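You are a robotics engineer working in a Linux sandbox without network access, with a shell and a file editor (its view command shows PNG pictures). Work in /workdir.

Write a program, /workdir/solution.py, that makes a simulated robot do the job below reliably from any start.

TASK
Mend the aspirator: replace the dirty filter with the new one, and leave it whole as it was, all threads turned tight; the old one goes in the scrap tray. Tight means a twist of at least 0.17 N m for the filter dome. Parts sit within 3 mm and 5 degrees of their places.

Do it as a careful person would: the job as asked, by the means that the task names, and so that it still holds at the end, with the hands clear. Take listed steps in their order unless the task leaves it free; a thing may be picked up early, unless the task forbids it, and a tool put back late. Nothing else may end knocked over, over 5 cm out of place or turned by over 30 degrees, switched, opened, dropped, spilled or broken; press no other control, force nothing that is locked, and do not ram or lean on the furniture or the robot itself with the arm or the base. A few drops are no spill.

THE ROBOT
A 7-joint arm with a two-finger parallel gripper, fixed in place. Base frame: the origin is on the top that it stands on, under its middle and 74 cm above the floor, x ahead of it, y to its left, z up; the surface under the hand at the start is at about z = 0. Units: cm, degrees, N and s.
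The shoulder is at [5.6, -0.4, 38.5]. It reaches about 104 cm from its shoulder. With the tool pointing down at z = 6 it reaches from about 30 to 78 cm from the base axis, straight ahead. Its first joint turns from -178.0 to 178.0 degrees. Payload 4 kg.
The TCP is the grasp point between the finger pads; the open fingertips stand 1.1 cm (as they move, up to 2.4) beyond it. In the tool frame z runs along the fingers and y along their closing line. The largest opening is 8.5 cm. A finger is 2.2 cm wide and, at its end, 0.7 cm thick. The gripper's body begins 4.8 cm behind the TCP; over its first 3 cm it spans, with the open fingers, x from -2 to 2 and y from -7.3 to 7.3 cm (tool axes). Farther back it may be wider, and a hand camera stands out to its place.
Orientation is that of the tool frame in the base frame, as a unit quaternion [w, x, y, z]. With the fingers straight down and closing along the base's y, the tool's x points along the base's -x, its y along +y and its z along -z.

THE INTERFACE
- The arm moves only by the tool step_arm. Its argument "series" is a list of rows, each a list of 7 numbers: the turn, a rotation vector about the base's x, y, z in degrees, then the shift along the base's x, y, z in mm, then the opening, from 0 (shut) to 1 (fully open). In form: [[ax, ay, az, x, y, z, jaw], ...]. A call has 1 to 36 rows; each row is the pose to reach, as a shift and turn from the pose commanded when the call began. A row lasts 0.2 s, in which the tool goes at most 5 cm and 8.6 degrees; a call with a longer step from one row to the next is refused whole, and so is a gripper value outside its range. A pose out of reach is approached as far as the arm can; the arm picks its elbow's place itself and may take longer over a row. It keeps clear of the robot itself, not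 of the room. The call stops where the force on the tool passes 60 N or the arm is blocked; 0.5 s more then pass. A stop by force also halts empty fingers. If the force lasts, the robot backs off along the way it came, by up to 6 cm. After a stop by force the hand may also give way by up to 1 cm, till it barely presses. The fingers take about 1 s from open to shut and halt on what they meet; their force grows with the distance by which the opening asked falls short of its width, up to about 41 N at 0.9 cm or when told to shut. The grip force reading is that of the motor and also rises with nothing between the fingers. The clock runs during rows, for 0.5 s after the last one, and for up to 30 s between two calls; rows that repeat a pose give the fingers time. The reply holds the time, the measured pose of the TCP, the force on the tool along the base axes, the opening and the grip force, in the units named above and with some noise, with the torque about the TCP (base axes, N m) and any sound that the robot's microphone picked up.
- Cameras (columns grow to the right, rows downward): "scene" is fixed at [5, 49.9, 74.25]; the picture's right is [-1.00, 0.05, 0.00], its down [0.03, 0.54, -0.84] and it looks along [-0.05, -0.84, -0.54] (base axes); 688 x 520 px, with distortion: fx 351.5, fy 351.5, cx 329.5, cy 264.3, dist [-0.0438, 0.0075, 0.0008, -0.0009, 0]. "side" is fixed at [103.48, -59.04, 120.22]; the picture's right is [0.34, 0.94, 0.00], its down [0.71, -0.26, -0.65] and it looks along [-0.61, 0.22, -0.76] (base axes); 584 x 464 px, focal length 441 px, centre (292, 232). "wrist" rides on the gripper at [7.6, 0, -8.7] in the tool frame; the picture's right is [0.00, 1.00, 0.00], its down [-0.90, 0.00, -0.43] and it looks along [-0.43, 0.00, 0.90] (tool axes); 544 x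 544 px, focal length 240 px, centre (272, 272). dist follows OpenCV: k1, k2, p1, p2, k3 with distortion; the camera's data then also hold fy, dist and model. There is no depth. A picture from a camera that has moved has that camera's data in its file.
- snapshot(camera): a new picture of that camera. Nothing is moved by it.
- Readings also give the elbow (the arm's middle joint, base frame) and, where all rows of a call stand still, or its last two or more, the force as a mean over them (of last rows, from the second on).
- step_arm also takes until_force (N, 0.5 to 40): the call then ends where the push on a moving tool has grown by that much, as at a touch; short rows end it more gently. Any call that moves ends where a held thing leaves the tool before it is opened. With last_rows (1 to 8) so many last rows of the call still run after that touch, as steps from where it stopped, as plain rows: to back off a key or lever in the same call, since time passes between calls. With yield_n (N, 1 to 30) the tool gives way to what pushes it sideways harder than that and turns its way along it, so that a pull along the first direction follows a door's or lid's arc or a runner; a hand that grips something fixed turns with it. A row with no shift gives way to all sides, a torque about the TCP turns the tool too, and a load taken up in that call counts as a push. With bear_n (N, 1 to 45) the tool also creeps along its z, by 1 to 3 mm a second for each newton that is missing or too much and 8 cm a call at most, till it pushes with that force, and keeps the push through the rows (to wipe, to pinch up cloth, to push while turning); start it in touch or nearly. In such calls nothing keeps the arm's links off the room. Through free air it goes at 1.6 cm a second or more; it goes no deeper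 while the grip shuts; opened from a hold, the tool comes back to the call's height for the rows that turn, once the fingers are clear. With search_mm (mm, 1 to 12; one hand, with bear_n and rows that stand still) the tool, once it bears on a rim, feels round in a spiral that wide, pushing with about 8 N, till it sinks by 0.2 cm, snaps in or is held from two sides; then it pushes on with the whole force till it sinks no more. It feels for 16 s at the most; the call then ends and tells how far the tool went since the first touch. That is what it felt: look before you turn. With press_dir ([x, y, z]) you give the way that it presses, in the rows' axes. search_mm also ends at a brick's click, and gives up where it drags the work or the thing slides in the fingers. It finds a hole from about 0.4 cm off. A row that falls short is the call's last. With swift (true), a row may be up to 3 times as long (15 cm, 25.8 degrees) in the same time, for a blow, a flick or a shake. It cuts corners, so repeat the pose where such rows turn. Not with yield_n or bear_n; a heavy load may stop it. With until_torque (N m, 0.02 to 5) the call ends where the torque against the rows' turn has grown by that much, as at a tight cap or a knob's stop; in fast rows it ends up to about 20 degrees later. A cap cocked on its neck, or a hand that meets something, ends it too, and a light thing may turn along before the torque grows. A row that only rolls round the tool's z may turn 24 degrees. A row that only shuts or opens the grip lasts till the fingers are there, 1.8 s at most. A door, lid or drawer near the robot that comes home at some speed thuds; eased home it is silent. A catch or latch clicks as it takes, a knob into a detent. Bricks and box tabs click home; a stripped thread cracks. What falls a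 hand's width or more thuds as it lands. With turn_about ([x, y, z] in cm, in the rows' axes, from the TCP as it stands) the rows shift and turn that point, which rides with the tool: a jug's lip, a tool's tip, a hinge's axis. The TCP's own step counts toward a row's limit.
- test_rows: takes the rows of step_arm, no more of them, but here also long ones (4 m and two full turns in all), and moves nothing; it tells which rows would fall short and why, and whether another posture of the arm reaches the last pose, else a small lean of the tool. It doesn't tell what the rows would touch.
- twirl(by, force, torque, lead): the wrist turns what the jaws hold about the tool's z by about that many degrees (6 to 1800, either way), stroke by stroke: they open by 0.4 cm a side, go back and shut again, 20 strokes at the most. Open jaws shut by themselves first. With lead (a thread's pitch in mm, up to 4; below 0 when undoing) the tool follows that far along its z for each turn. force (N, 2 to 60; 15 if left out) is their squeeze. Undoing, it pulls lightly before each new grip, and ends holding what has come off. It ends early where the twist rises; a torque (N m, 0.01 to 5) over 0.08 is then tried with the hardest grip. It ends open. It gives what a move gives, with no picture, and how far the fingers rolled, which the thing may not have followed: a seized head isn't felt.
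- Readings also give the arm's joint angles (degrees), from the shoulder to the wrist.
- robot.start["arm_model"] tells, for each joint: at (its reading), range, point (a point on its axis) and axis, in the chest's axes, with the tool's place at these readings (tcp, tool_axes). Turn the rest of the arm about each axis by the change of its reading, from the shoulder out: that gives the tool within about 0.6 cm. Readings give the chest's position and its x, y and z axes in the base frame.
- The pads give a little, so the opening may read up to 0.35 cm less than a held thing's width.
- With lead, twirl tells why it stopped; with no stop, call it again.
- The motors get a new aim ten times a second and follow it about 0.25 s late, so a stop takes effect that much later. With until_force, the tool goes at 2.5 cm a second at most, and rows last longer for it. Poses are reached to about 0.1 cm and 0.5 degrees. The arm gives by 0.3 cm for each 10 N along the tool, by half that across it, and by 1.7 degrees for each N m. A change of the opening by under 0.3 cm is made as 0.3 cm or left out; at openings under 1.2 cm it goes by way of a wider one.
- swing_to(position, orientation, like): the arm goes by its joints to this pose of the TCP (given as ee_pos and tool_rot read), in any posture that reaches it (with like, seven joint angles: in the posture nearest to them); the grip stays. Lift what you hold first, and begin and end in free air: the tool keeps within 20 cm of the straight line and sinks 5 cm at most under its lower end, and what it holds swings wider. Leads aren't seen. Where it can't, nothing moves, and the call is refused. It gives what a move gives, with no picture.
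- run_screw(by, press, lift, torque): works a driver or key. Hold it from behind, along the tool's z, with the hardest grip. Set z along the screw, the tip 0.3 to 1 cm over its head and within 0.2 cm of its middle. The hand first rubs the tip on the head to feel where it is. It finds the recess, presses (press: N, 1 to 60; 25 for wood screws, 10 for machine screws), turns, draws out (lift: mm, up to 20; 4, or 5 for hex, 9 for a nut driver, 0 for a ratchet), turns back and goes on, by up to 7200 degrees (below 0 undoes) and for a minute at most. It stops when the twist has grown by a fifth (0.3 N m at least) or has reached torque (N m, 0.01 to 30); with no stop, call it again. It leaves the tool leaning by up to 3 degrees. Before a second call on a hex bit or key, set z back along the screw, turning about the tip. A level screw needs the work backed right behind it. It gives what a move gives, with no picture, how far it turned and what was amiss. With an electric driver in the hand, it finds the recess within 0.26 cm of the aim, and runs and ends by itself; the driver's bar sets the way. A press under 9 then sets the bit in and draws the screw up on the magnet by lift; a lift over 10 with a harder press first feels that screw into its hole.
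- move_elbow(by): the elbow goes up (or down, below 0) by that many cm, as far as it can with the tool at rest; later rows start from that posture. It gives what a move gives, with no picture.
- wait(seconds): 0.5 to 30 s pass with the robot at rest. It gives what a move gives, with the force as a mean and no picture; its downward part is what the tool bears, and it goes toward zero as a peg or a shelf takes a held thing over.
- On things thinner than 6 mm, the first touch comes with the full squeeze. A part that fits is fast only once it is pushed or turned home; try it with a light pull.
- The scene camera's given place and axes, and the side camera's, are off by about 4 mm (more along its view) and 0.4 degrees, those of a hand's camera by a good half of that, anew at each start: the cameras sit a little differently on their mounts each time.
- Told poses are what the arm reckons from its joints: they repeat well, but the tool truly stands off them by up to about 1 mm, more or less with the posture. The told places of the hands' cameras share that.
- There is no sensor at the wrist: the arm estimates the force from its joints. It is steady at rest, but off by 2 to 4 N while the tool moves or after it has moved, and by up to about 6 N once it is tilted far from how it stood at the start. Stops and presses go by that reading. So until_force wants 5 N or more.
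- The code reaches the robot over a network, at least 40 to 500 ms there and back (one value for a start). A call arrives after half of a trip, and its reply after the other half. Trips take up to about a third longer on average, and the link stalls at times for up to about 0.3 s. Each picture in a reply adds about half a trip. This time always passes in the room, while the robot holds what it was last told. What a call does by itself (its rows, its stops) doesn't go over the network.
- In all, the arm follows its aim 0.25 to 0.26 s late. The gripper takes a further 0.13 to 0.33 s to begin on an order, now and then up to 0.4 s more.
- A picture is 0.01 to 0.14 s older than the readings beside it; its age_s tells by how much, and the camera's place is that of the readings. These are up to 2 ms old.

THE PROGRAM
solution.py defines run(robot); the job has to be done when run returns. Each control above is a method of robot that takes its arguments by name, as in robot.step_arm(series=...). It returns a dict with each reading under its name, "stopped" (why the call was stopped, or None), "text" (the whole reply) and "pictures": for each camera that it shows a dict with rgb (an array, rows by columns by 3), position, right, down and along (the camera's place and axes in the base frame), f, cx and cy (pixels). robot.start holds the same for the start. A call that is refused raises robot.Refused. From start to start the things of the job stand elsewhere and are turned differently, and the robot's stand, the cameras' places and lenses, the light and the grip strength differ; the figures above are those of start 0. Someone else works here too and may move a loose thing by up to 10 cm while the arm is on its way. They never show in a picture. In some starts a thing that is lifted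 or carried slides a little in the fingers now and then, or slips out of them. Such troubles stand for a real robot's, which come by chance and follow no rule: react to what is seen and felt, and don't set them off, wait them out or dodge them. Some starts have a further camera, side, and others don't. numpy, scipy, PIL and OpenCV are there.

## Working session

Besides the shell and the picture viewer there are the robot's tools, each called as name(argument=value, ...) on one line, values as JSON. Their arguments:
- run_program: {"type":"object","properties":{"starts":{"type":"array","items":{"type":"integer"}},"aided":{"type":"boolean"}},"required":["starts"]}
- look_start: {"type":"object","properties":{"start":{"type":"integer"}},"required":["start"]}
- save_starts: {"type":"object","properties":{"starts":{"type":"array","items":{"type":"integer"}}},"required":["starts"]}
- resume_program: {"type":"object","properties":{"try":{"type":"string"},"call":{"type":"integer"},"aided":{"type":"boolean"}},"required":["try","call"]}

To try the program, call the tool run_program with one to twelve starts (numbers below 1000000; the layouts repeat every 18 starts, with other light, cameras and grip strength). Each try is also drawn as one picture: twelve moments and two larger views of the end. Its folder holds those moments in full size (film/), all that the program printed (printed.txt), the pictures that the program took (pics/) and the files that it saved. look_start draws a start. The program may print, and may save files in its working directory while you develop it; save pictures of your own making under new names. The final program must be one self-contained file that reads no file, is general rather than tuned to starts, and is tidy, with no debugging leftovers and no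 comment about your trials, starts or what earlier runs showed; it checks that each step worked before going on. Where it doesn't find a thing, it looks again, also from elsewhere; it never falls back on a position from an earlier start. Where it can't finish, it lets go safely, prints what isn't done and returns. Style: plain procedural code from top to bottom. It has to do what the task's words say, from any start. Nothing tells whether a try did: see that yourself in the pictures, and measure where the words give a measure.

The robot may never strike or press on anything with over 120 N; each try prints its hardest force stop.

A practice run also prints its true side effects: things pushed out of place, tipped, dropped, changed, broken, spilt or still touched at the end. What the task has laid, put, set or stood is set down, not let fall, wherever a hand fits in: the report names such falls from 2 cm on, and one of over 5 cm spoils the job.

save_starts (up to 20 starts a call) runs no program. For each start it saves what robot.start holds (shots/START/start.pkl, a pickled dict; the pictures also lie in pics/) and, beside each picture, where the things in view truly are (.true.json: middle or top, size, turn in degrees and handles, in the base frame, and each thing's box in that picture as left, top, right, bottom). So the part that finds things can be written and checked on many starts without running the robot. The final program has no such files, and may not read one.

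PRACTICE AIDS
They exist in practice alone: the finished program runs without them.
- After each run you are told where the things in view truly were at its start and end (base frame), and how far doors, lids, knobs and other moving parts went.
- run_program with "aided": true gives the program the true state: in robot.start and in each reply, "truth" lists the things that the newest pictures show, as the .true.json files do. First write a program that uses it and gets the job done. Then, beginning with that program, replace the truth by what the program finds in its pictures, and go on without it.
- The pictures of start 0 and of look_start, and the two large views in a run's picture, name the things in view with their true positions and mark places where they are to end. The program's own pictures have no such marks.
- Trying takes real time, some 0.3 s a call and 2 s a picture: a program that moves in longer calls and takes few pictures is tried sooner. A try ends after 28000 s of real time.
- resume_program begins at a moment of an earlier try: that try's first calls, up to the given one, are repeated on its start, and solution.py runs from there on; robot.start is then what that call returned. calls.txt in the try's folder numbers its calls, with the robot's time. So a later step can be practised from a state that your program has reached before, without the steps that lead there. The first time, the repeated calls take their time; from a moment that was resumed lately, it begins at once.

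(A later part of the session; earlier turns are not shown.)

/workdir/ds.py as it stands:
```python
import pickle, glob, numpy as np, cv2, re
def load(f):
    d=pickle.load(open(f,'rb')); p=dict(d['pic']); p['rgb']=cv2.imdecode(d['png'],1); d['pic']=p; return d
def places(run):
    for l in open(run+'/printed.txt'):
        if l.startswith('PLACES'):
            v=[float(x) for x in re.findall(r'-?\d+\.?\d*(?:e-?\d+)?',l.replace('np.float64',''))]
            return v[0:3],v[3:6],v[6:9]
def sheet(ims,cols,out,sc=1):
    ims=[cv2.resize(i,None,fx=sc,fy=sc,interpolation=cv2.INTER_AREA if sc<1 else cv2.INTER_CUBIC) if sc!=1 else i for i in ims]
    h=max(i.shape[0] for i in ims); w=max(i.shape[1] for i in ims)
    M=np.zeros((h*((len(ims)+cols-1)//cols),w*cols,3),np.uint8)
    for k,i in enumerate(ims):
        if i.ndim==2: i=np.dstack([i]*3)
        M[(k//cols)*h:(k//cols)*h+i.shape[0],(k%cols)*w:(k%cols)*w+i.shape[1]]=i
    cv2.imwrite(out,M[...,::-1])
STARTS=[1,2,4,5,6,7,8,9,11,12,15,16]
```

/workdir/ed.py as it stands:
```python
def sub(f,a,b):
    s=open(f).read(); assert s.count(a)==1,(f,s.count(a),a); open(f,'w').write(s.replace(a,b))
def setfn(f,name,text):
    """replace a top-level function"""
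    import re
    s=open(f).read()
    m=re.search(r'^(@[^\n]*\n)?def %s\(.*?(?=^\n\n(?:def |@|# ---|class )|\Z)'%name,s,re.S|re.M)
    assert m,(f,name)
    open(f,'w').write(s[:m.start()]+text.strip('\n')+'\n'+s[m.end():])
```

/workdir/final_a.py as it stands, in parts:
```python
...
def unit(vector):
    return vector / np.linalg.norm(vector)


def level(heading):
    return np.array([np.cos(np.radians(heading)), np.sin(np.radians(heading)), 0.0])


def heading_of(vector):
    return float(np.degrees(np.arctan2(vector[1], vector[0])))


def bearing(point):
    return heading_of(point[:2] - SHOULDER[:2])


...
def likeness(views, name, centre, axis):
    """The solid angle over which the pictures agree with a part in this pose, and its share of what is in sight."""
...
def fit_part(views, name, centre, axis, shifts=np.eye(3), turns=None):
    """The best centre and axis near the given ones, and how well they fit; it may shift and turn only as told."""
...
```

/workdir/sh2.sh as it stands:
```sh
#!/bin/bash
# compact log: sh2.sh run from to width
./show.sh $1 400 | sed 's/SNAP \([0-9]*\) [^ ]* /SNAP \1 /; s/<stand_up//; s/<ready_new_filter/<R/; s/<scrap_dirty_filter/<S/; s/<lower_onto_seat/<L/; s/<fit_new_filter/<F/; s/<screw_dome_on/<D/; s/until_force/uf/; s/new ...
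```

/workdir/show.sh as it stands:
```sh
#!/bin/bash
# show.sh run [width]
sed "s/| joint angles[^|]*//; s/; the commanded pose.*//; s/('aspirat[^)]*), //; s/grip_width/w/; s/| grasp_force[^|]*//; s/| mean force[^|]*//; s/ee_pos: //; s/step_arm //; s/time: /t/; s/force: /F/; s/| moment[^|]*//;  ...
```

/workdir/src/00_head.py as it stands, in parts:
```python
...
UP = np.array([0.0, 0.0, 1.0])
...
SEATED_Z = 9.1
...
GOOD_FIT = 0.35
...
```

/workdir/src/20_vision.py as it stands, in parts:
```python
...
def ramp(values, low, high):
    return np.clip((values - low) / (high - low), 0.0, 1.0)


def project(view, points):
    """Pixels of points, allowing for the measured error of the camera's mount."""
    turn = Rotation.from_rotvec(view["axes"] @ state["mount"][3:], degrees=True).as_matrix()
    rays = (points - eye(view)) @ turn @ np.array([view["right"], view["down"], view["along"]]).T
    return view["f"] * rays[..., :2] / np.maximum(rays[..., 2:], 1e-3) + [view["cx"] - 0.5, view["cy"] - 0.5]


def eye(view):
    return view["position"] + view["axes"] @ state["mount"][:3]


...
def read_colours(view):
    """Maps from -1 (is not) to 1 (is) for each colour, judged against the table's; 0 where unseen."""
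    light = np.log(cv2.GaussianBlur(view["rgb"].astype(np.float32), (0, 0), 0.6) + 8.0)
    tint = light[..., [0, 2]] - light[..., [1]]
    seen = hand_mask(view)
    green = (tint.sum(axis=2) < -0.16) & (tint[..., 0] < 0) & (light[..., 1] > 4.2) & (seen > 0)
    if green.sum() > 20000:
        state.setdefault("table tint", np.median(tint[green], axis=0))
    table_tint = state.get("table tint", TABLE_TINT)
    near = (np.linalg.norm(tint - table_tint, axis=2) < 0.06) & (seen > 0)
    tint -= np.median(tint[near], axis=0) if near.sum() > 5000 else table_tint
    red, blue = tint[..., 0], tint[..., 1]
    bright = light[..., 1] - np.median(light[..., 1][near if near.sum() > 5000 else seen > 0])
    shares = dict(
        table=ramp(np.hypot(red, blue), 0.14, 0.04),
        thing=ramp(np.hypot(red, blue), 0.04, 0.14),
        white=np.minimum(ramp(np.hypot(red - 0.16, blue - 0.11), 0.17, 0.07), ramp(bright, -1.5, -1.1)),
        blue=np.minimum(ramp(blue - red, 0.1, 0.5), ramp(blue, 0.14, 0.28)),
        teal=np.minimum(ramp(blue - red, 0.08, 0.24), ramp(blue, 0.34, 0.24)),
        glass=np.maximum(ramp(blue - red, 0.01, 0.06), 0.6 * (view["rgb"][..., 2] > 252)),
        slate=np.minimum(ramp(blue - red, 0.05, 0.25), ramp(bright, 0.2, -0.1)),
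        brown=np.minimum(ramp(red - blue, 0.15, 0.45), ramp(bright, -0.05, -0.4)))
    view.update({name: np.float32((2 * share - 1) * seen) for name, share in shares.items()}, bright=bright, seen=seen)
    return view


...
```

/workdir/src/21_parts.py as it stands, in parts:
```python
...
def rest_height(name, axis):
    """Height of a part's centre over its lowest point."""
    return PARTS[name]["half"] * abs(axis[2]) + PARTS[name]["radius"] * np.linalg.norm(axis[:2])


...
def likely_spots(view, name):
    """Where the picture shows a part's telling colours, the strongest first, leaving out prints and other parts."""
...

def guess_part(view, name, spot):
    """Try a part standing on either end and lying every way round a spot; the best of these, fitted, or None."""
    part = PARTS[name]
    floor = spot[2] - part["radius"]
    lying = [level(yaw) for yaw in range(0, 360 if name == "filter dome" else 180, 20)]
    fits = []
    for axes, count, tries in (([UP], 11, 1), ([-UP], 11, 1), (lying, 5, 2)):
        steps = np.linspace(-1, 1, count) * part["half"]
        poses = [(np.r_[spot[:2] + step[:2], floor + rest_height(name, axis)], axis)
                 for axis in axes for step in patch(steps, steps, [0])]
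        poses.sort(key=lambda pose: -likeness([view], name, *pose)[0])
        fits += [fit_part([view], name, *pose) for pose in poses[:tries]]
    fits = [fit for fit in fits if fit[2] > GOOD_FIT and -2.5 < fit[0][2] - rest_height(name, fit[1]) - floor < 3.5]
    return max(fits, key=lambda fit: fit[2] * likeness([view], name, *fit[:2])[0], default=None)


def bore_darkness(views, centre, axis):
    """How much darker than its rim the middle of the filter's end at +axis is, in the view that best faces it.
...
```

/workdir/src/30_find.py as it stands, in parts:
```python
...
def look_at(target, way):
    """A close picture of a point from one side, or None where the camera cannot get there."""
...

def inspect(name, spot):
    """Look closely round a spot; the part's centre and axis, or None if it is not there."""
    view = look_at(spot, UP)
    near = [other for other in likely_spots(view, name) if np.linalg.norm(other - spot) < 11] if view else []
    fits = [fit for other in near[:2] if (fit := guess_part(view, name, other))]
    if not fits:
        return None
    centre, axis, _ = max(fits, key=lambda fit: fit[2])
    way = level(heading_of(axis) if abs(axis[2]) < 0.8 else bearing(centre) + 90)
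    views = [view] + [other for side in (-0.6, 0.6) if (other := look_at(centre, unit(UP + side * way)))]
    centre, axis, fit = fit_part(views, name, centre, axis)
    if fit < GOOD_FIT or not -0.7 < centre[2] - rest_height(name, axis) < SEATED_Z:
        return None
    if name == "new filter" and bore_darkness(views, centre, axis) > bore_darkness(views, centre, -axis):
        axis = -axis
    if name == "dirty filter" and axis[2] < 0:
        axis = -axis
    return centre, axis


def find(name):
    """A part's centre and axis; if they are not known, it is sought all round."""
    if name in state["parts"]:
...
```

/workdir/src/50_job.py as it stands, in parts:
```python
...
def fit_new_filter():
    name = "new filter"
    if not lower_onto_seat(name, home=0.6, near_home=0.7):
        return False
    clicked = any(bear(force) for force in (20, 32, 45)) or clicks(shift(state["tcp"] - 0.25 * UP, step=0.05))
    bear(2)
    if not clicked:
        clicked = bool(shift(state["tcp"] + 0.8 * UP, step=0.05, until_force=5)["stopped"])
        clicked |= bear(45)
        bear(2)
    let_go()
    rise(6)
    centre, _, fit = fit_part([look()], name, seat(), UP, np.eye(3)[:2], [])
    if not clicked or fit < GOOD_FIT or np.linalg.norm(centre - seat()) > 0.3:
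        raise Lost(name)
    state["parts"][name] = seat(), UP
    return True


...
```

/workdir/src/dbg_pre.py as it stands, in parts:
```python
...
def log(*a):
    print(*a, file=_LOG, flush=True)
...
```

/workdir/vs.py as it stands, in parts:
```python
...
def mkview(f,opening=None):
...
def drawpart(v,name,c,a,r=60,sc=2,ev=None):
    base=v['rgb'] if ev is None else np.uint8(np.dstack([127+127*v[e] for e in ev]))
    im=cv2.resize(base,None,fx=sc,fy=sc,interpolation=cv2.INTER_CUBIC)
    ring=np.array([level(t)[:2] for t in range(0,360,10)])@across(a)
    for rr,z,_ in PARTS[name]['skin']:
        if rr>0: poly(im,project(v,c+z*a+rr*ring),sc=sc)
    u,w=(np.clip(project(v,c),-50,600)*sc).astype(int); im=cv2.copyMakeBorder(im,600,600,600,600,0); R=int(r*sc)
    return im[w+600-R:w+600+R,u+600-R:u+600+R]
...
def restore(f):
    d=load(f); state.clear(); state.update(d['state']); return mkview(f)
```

```bash
cd /workdir; ./sh2.sh runs/028_start5014 98 200 200 | grep -v "likely_spots\|bore_d\|travel<\|settle\|set_open" | cut -c1-150 | head -60; echo; ./sh2.sh runs/028_start5034 82 102 200 | cut -c1-190; grep -B1 -A1 "spot_tray" runs/028_start5015/log.txt | grep -v "^[0-9]* step" | cut -c1-100
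```

```text
98 SNAP 26 [N, [31.9, 53.4, 9.1], -106.0, 0, D [41.9, 52.6, 3.3], -97.0, 0, O, [28.4, 71.4, 2.5], 104.0, 0]
  # guess_part filter dome -> [41.16, 52.53, 3.59], [0.99, 0.06, -0.08], 0.74 
  # guess_part filter dome -> None 
100 SNAP 27 [N, [31.9, 53.4, 9.1], -106.0, 0, D [41.9, 52.6, 3.3], -97.0, 0, O, [28.4, 71.4, 2.5], 104.0, 0]
102 SNAP 28 [N, [31.9, 53.4, 9.1], -106.0, 0, D [41.9, 52.6, 3.3], -97.0, 0, O, [28.4, 71.4, 2.5], 104.0, 0]
  # fit_part inspect filter dome [41.19, 52.53, 3.69], [0.99, 0.08, -0.06], 0.58
  # inspect filter dome -> [41.19, 52.53, 3.69], [0.99, 0.08, -0.06] 
104 SNAP 29 [N, [31.9, 53.4, 9.1], -106.0, 0, D [41.9, 52.6, 3.3], -97.0, 0, O, [28.4, 71.4, 2.5], 104.0, 0]
  # fit_part hover filter dome [42.92, 52.31, 3.69], [0.99, 0.08, -0.06], 0.84
  # park_dome RAISED Lost filter dome
  # screw_dome_on RAISED Lost filter dome
107 SNAP 30 [N, [31.9, 53.4, 9.1], -106.0, 0, D [41.9, 52.6, 3.3], -97.0, 0, O, [28.4, 71.4, 2.5], 104.0, 0]
109 SNAP 31 [N, [31.9, 53.4, 9.1], -106.0, 0, D [41.9, 52.6, 3.3], -97.0, 0, O, [28.4, 71.4, 2.5], 104.0, 0]
  # guess_part filter dome -> [41.14, 52.56, 3.7], [1.0, 0.06, -0.08], 0.72 
  # guess_part filter dome -> None 
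111 SNAP 32 [N, [31.9, 53.4, 9.1], -106.0, 0, D [41.9, 52.6, 3.3], -97.0, 0, O, [28.4, 71.4, 2.5], 104.0, 0]
113 SNAP 33 [N, [31.9, 53.4, 9.1], -106.0, 0, D [41.9, 52.6, 3.3], -97.0, 0, O, [28.4, 71.4, 2.5], 104.0, 0]
  # fit_part inspect filter dome [41.17, 52.56, 3.73], [1.0, 0.06, -0.07], 0.57
  # inspect filter dome -> [41.17, 52.56, 3.73], [1.0, 0.06, -0.07] 
115 SNAP 34 [N, [31.9, 53.4, 9.1], -106.0, 0, D [41.9, 52.6, 3.3], -97.0, 0, O, [28.4, 71.4, 2.5], 104.0, 0]
  # fit_part hover filter dome [42.96, 52.26, 3.73], [1.0, 0.06, -0.07], 0.83
  # park_dome RAISED Lost filter dome
  # screw_dome_on RAISED Lost filter dome
118 SNAP 35 [N, [31.9, 53.4, 9.1], -106.0, 0, D [41.9, 52.6, 3.3], -97.0, 0, O, [28.4, 71.4, 2.5], 104.0, 0]
120 SNAP 36 [N, [31.9, 53.4, 9.1], -106.0, 0, D [41.9, 52.6, 3.3], -97.0, 0, O, [28.4, 71.4, 2.5], 104.0, 0]
  # guess_part filter dome -> [41.15, 52.57, 3.51], [1.0, 0.06, -0.07], 0.74 
  # guess_part filter dome -> None 
122 SNAP 37 [N, [31.9, 53.4, 9.1], -106.0, 0, D [41.9, 52.6, 3.3], -97.0, 0, O, [28.4, 71.4, 2.5], 104.0, 0]
125 SNAP 38 [N, [31.9, 53.4, 9.1], -106.0, 0, D [41.9, 52.6, 3.3], -97.0, 0, O, [28.4, 71.4, 2.5], 104.0, 0]
  # fit_part inspect filter dome [41.18, 52.49, 3.73], [0.99, 0.1, -0.03], 0.57
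  # inspect filter dome -> [41.18, 52.49, 3.73], [0.99, 0.1, -0.03] 
127 SNAP 39 [N, [31.9, 53.4, 9.1], -106.0, 0, D [41.9, 52.6, 3.3], -97.0, 0, O, [28.4, 71.4, 2.5], 104.0, 0]
  # fit_part hover filter dome [42.91, 52.29, 3.73], [0.99, 0.1, -0.03], 0.84
  # park_dome RAISED Lost filter dome
  # screw_dome_on RAISED Lost filter dome
130 SNAP 40 [N, [31.9, 53.4, 9.1], -106.0, 0, D [41.9, 52.6, 3.3], -97.0, 0, O, [28.4, 71.4, 2.5], 104.0, 0]
132 SNAP 41 [N, [31.9, 53.4, 9.1], -106.0, 0, D [41.9, 52.6, 3.3], -97.0, 0, O, [28.4, 71.4, 2.5], 104.0, 0]
  # guess_part filter dome -> [41.13, 52.45, 3.48], [0.99, 0.06, -0.08], 0.74 
  # guess_part filter dome -> None 
134 SNAP 42 [N, [31.9, 53.4, 9.1], -106.0, 0, D [41.9, 52.6, 3.3], -97.0, 0, O, [28.4, 71.4, 2.5], 104.0, 0]
136 SNAP 43 [N, [31.9, 53.4, 9.1], -106.0, 0, D [41.9, 52.6, 3.3], -97.0, 0, O, [28.4, 71.4, 2.5], 104.0, 0]
  # fit_part inspect filter dome [41.15, 52.49, 3.68], [0.99, 0.07, -0.08], 0.58
  # inspect filter dome -> [41.15, 52.49, 3.68], [0.99, 0.07, -0.08] 
138 SNAP 44 [N, [31.9, 53.4, 9.1], -106.0, 0, D [41.9, 52.6, 3.3], -97.0, 0, O, [28.4, 71.4, 2.5], 104.0, 0]
  # fit_part hover filter dome [43.02, 52.23, 3.68], [0.99, 0.07, -0.08], 0.83
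  # park_dome RAISED Lost filter dome
  # screw_dome_on RAISED Lost filter dome
141 SNAP 45 [N, [31.9, 53.4, 9.1], -106.0, 0, D [41.9, 52.6, 3.3], -97.0, 0, O, [28.4, 71.4, 2.5], 104.0, 0]
143 SNAP 46 [N, [31.9, 53.4, 9.1], -106.0, 0, D [41.9, 52.6, 3.3], -97.0, 0, O, [28.4, 71.4, 2.5], 104.0, 0]
  # guess_part filter dome -> [41.17, 52.64, 3.57], [1.0, 0.07, -0.07], 0.68 
  # guess_part filter dome -> None 
145 SNAP 47 [N, [31.9, 53.4, 9.1], -106.0, 0, D [41.9, 52.6, 3.3], -97.0, 0, O, [28.4, 71.4, 2.5], 104.0, 0]
147 SNAP 48 [N, [31.9, 53.4, 9.1], -106.0, 0, D [41.9, 52.6, 3.3], -97.0, 0, O, [28.4, 71.4, 2.5], 104.0, 0]
  # fit_part inspect filter dome [41.48, 52.56, 3.56], [0.96, 0.11, 0.24], 0.56
  # inspect filter dome -> [41.48, 52.56, 3.56], [0.96, 0.11, 0.24] 
149 SNAP 49 [N, [31.9, 53.4, 9.1], -106.0, 0, D [41.9, 52.6, 3.3], -97.0, 0, O, [28.4, 71.4, 2.5], 104.0, 0]
  # fit_part hover filter dome [41.96, 52.65, 3.56], [0.96, 0.11, 0.24], 0.79
150 shift<reach_for<take<park_dome 12 uf: 12 t382.6 | [42.09, 52.66, 4.39] | F[-0.9, -0.5, 1.3] | w: 6.73 
152 shift<lift<take<park_dome 12 uf: 30 t387.6 | [42.09, 52.66, 7.38] | F[-1.0, 0.2, -1.6] | w: 5.13 
  # aside_pose  -> [49.89, 41.14, 3.66], arr 

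82 set_opening<grip<take<L<F 2  t231.5 | [47.97, 40.18, 3.84] | F[-1.5, -0.5, 1.1] | w: 2.77 
83 shift<lift<take<L<F 12 uf: 30 t234.5 | [48.02, 40.23, 6.88] | F[1.5, -0.3, -1.4] | w: 2.77 
84 travel<over_seat<L<F 10  t237.2 | [31.31, 53.77, 16.98] | F[0.0, 1.0, 0.8] | w: 2.72 
85 SNAP 22 [N, [31.3, 53.8, 15.1], -104.0, 0, D [46.5, 53.4, 3.3], -108.0, 0, O, [31.0, 69.2, 2.5], 87.0, 0]
  # TRUE in hand [ 0.03 -0.03  1.88] tilt 0 believed [0.01 0.   1.74] lean 0
  # fit_outline  -> [30.52, 49.09, 82.36], 0.49 
  # fit_part check_hold Nter [31.32, 53.77, 15.03], [-0.0, 0.01, 1.0], 0.75
86 shift<L<F 1  t238.3 | [31.2, 53.8, 17.09] | F[0.7, 0.0, 0.1] | w: 2.72 
87 shift<L<F 11 uf: 10 t241.1 | [31.11, 53.89, 13.02] | F[-0.7, 0.1, 2.8] | w: 2.72 
88 shift<lower_to_touch<L<F 25 uf: 5.0 t244.7 | [31.17, 53.87, 11.5] | F[1.7, -1.1, 0.8] | w: 2.72 | stopped in row 15: FORCE
89 bear<L<F 5 bear_n: 10, press_dir: [0, 0, -1], search_mm: 4 t253.3 | [31.22, 53.65, 11.54] | F[1.4, -0.5, 2.5] | w: 2.72 | the tool went since the first touch: [0.03, -0.24, 0.04] | stoppe
90 bear<L<F 8 bear_n: 2, press_dir: [0, 0, -1] t255.6 | [31.24, 53.66, 11.54] | F[1.4, -0.4, 1.3] | w: 2.72 
91 shift<lift<L<F 8 uf: 12 t257.8 | [31.28, 53.67, 13.55] | F[2.9, 0.5, 0.0] | w: 2.72 
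92 shift<L<F 2 uf: 10 t258.8 | [31.09, 53.78, 12.99] | F[2.0, 1.7, -0.2] | w: 2.72 
93 settle<L<F 2  t259.8 | [31.18, 53.84, 13.07] | F[1.6, 1.5, -0.9] | w: 2.72 
94 shift<lower_to_touch<L<F 25 uf: 5.0 t263.4 | [31.18, 53.88, 11.52] | F[2.5, -1.5, 1.1] | w: 2.72 | stopped in row 15: FORCE
95 bear<L<F 5 bear_n: 10, press_dir: [0, 0, -1], search_mm: 7 t271.6 | [31.19, 53.63, 11.53] | F[1.5, 0.3, 0.3] | w: 2.72 | the tool went since the first touch: [-0.02, -0.24, 0.04] | stoppe
  # lower_onto_seat Nter -> True 
96 bear<<genexpr><F 8 bear_n: 20, press_dir: [0, 0, -1] t273.8 | [31.19, 53.72, 11.45] | F[-1.8, -6.6, 19.6] | w: 2.72 
97 bear<<genexpr><F 8 bear_n: 32, press_dir: [0, 0, -1] t276.0 | [31.17, 53.74, 11.36] | F[-5.0, -11.1, 32.0] | w: 2.72 | heard: snap
98 bear<F 8 bear_n: 2, press_dir: [0, 0, -1] t278.2 | [31.17, 53.73, 11.36] | F[-0.9, 2.5, 2.4] | w: 2.72 
99 set_opening<let_go<F 2  t279.8 | [31.22, 53.65, 11.16] | F[0.4, -0.3, 0.3] | w: 4.59 
100 shift<rise<F 2  t280.9 | [31.2, 53.65, 17.19] | F[0.4, 1.6, -0.6] | w: 4.59 
101 SNAP 23 [N, [31.1, 53.9, 9.1], -104.0, 0, D [46.5, 53.4, 3.3], -108.0, 0, O, [31.0, 69.2, 2.5], 87.0, 0]
  # fit_part fit_new_filter Nter [31.12, 53.82, 9.1], [0.0, 0.0, 1.0], 0.78
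  # fit_new_filter  -> True 
  # park_dome  -> True 
102 travel<hover<take<L<D 7  t283.1 | [46.6, 53.34, 10.24] | F[0.8, -0.1, 0.9] | w: 6.92 
  # spot_leaflet () -> ([44.25, 33.05, 35.99], 0.93) 
  # spot_tray () -> ([59.25, 37.12, 31.0], 0.59) 
7 SNAP 3 look<overview<round_housing<find_tray<survey<persist [('aspirat', [56.6, 9.7, 4.2], 35.0, 0
  # spot_tray () -> ([54.19, 34.31, 118.0], 0.62) 
9 SNAP 4 look<overview<round_housing<find_tray<survey<persist [('aspirat', [56.6, 9.7, 4.2], 35.0, 0
  # spot_tray () -> ([59.81, 39.56, 119.0], 0.67) 
11 SNAP 5 look<overview<round_housing<find_tray<survey<persist [('aspirat', [56.6, 9.7, 4.2], 35.0, 
  # spot_tray () -> ([73.88, 29.81, 71.0], 0.83) 
  # fit_outline () -> ([73.97, 29.36, 70.27], 0.56) 
--
59 SNAP 18 look<overview<round_housing<find_tray<scrap_dirty_filter<persist [('aspirat', [56.6, 9.7,
  # spot_tray () -> ([73.5, 29.06, 69.0], 0.74) 
61 SNAP 19 look<overview<round_housing<find_tray<scrap_dirty_filter<persist [('aspirat', [56.6, 9.7,
  # spot_tray () -> ([52.69, 33.19, 119.0], 0.64) 
63 SNAP 20 look<overview<round_housing<find_tray<scrap_dirty_filter<persist [('aspirat', [56.6, 9.7,
  # spot_tray () -> ([74.25, 29.25, 70.0], 0.98) 
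  # fit_outline () -> ([74.01, 29.3, 69.98], 0.98) 
```

```bash
cd /workdir; cat > t24.py <<'EOF'
from vs import *
ims=[]
for k in (26,27,28,29):
    v=restore('runs/028_start5014/snap_%03d.pkl'%k); t=v['truth']['filter dome']; c=np.array(t['centre'])
    r=fit_part([v],'filter dome',c,UP,np.eye(3)[:2],[]); f=(np.array([41.19, 52.53, 3.69]),unit(np.array([0.99, 0.08, -0.06])))
    print(k,np.round(r[0]-c,2),np.round(likeness([v],'filter dome',r[0],UP),2),np.round(likeness([v],'filter dome',*f),2))
    ims.append(np.vstack([drawpart(v,'filter dome',*f,80,1.6),drawpart(v,'filter dome',c,UP,80,1.6,('teal','table','glass'))]))
for k in (2,18):
    v=restore('runs/028_start5015/snap_%03d.pkl'%k)
    u,w=project(v,np.array([70,29.,1])).astype(int); u=np.clip(u,128,416); w=np.clip(w,128,416)
    ev=np.uint8(np.dstack([127+127*v[e] for e in ('white','table','thing')]))
    ims.append(np.vstack([v['rgb'][w-128:w+128,u-128:u+128],ev[w-128:w+128,u-128:u+128]]))
cv2.imwrite('a.png',np.hstack(ims)[...,::-1])
EOF
python t24.py
```

```text
26 [-0.29  0.04  0.  ] [0.45 0.63] [0.67 0.72]
27 [0.33 0.16 0.  ] [0.51 0.68] [0.2  0.25]
28 [-0.12  0.05  0.  ] [0.68 0.81] [0.67 0.7 ]
29 [0.06 0.08 0.  ] [1.15 0.98] [0.81 0.73]
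```

View /workdir/a.png

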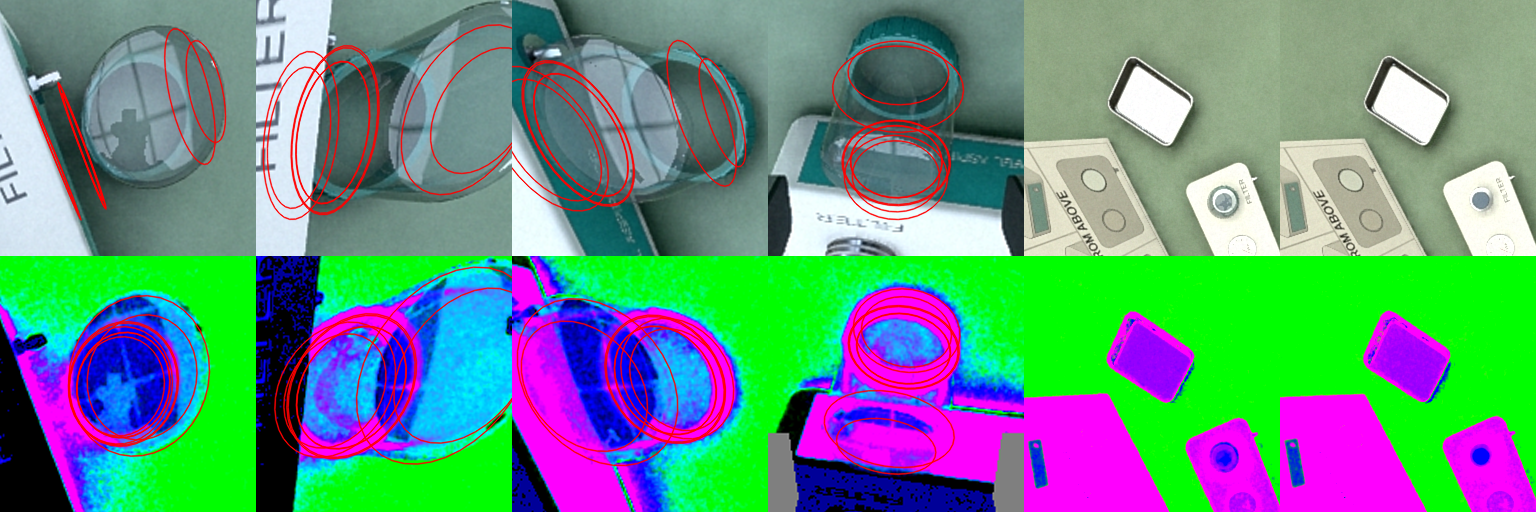

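```bash
cd /workdir; python - <<'EOF'
from ed import *
p='src/21_parts.py'
sub(p,'''def guess_part(view, name, spot):
    """Try a part standing on either end and lying every way round a spot; the best of these, fitted, or None."""
''','''def guess_part(view, name, spot):
    """Try a part standing on either end and lying every way round a spot; returns the fits that are good."""
''')
sub(p,'''    fits = [fit for fit in fits if fit[2] > GOOD_FIT and -2.5 < fit[0][2] - rest_height(name, fit[1]) - floor < 3.5]
    return max(fits, key=lambda fit: fit[2] * likeness([view], name, *fit[:2])[0], default=None)
''','''    return [fit for fit in fits if fit[2] > GOOD_FIT and -2.5 < fit[0][2] - rest_height(name, fit[1]) - floor < 3.5]


def best_fit(views, name, fits):
    """The fit that explains the most of the pictures, and the most closely."""
    return max(fits, key=lambda fit: fit[2] * likeness(views, name, *fit[:2])[0])
''')
setfn('src/30_find.py','inspect','''
def inspect(name, spot):
    """Look closely round a spot, from above and from two sides; the part's centre and axis, or None."""
    view = look_at(spot, UP)
    near = [other for other in likely_spots(view, name) if np.linalg.norm(other - spot) < 11] if view else []
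    fits = [fit for other in near[:2] for fit in guess_part(view, name, other)]
    if not fits:
        return None
    centre, axis, _ = best_fit([view], name, fits)
    way = level(heading_of(axis) if abs(axis[2]) < 0.8 else bearing(centre) + 90)
    views = [view] + [other for side in (-0.6, 0.6) if (other := look_at(centre, unit(UP + side * way)))]
    fits = [fit_part(views, name, *fit[:2]) for fit in fits]
    fits = [fit for fit in fits if fit[2] > GOOD_FIT and -0.7 < fit[0][2] - rest_height(name, fit[1]) < SEATED_Z]
    if not fits:
        return None
    centre, axis, _ = best_fit(views, name, fits)
    if name == "new filter" and bore_darkness(views, centre, axis) > bore_darkness(views, centre, -axis):
        axis = -axis
    if name == "dirty filter" and axis[2] < 0:
        axis = -axis
    return centre, axis
''')
sub('src/20_vision.py','''        white=np.minimum(ramp(np.hypot(red - 0.16, blue - 0.11), 0.17, 0.07), ramp(bright, -1.5, -1.1)),
''','''        white=np.maximum(np.minimum(ramp(np.hypot(red - 0.16, blue - 0.11), 0.17, 0.07), ramp(bright, -1.5, -1.1)),
                         ramp(view["rgb"].min(axis=2).astype(float), 225, 245)),
''')
sub('src/50_job.py','home=0.6, near_home=0.7','home=0.6, near_home=1.1')
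EOF
cat > t28.py <<'EOF'
# replay every recorded inspection with its own pictures
from vs import *
import vs,pickle,sys,time,collections
G=vars(vs); part=int(sys.argv[1]); groups=[]
for run in sorted(glob.glob('runs/0[12]*')):
    if int(run[5:8])<17 or not glob.glob(run+'/log.txt'): continue
    cur=[]
    for l in open(run+'/log.txt'):
        w=l.split()
        if len(w)>3 and w[1]=='SNAP' and 'inspect' in w[3]: cur.append('%s/snap_%03d.pkl'%(run,int(w[2])))
        if l.startswith('  # inspect ('):
            if len(cur)>=2: groups.append((l.split('(')[1].split(')')[0],cur))
            cur=[]
ok=collections.Counter(); t0=time.time(); print(len(groups))
for name,fs in groups[part::2]:
    v=restore(fs[0]); t=v['truth'].get(name)
    if not t: continue
    c=np.array(t['centre']); views=iter([v]+[mkview(f) for f in fs[1:]]+[None]*2)
    G['look_at']=lambda *a: next(views)
    r=inspect(name,np.r_[v['position'][:2],v['position'][2]-19])
    tilt=r and np.degrees(np.arccos(r[1][2]))
    err=r and (abs(tilt-t['tilt']) if name!='dirty filter' else abs(abs(tilt-90)-abs(t['tilt']-90)))
    if r is None or np.linalg.norm(r[0]-c)>0.5 or err>12: print(fs[0],name,c,t['tilt'],r and (np.round(r[0],1),np.round(r[1],2)))
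    else: ok[name,round(t['tilt']/90)]+=1
print(ok,time.time()-t0)
EOF
(timeout 560 python t28.py 0 > a.txt & timeout 560 python t28.py 1 > b.txt; wait); cat a.txt b.txt | cut -c1-220
```

```text
123
runs/020_start6/snap_015.pkl new filter [  4.2 -50.7   7.2] 90 (array([  6. , -52.4,   2.5]), array([ 0.6 , -0.71, -0.36]))
runs/021_start9/snap_050.pkl filter dome [48.8  5.9  3.3] 180 None
runs/021_start9/snap_058.pkl filter dome [48.8  5.9  3.3] 180 (array([48.6,  5.1,  7.2]), array([-0.11, -0.43,  0.9 ]))
runs/028_start5014/snap_031.pkl filter dome [41.9 52.6  3.3] 0 (array([41.6, 52.7,  3.9]), array([-0.14, -0.01,  0.99]))
runs/028_start5014/snap_041.pkl filter dome [41.9 52.6  3.3] 0 (array([41.2, 52.5,  3.7]), array([ 0.99,  0.07, -0.08]))
Counter({('new filter', 1): 37, ('filter dome', 1): 6, ('new filter', 0): 5, ('filter dome', 0): 3, ('dirty filter', 0): 3, ('dirty filter', 1): 2, ('filter dome', 2): 1}) 155.00552701950073
123
runs/021_start16/snap_042.pkl filter dome [ 65.1  94.1 -71.4] 90 None
runs/021_start7/snap_041.pkl filter dome [  9.3 -66.2   2.6] 90 (array([  9.6, -66. ,   3.3]), array([-0.8 , -0.57,  0.17]))
runs/028_start5014/snap_026.pkl filter dome [41.9 52.6  3.3] 0 (array([41.7, 52.7,  3.8]), array([-0.12, -0.03,  0.99]))
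runs/028_start5014/snap_036.pkl filter dome [41.9 52.6  3.3] 0 (array([41.2, 52.5,  3.7]), array([ 0.99,  0.1 , -0.02]))
runs/028_start5014/snap_046.pkl filter dome [41.9 52.6  3.3] 0 (array([41.7, 52.7,  3.9]), array([-0.1 , -0.02,  0.99]))
Counter({('new filter', 1): 35, ('new filter', 0): 6, ('dirty filter', 1): 5, ('filter dome', 1): 5, ('filter dome', 2): 3, ('filter dome', 0): 1, ('dirty filter', 0): 1}) 155.13204669952393
```

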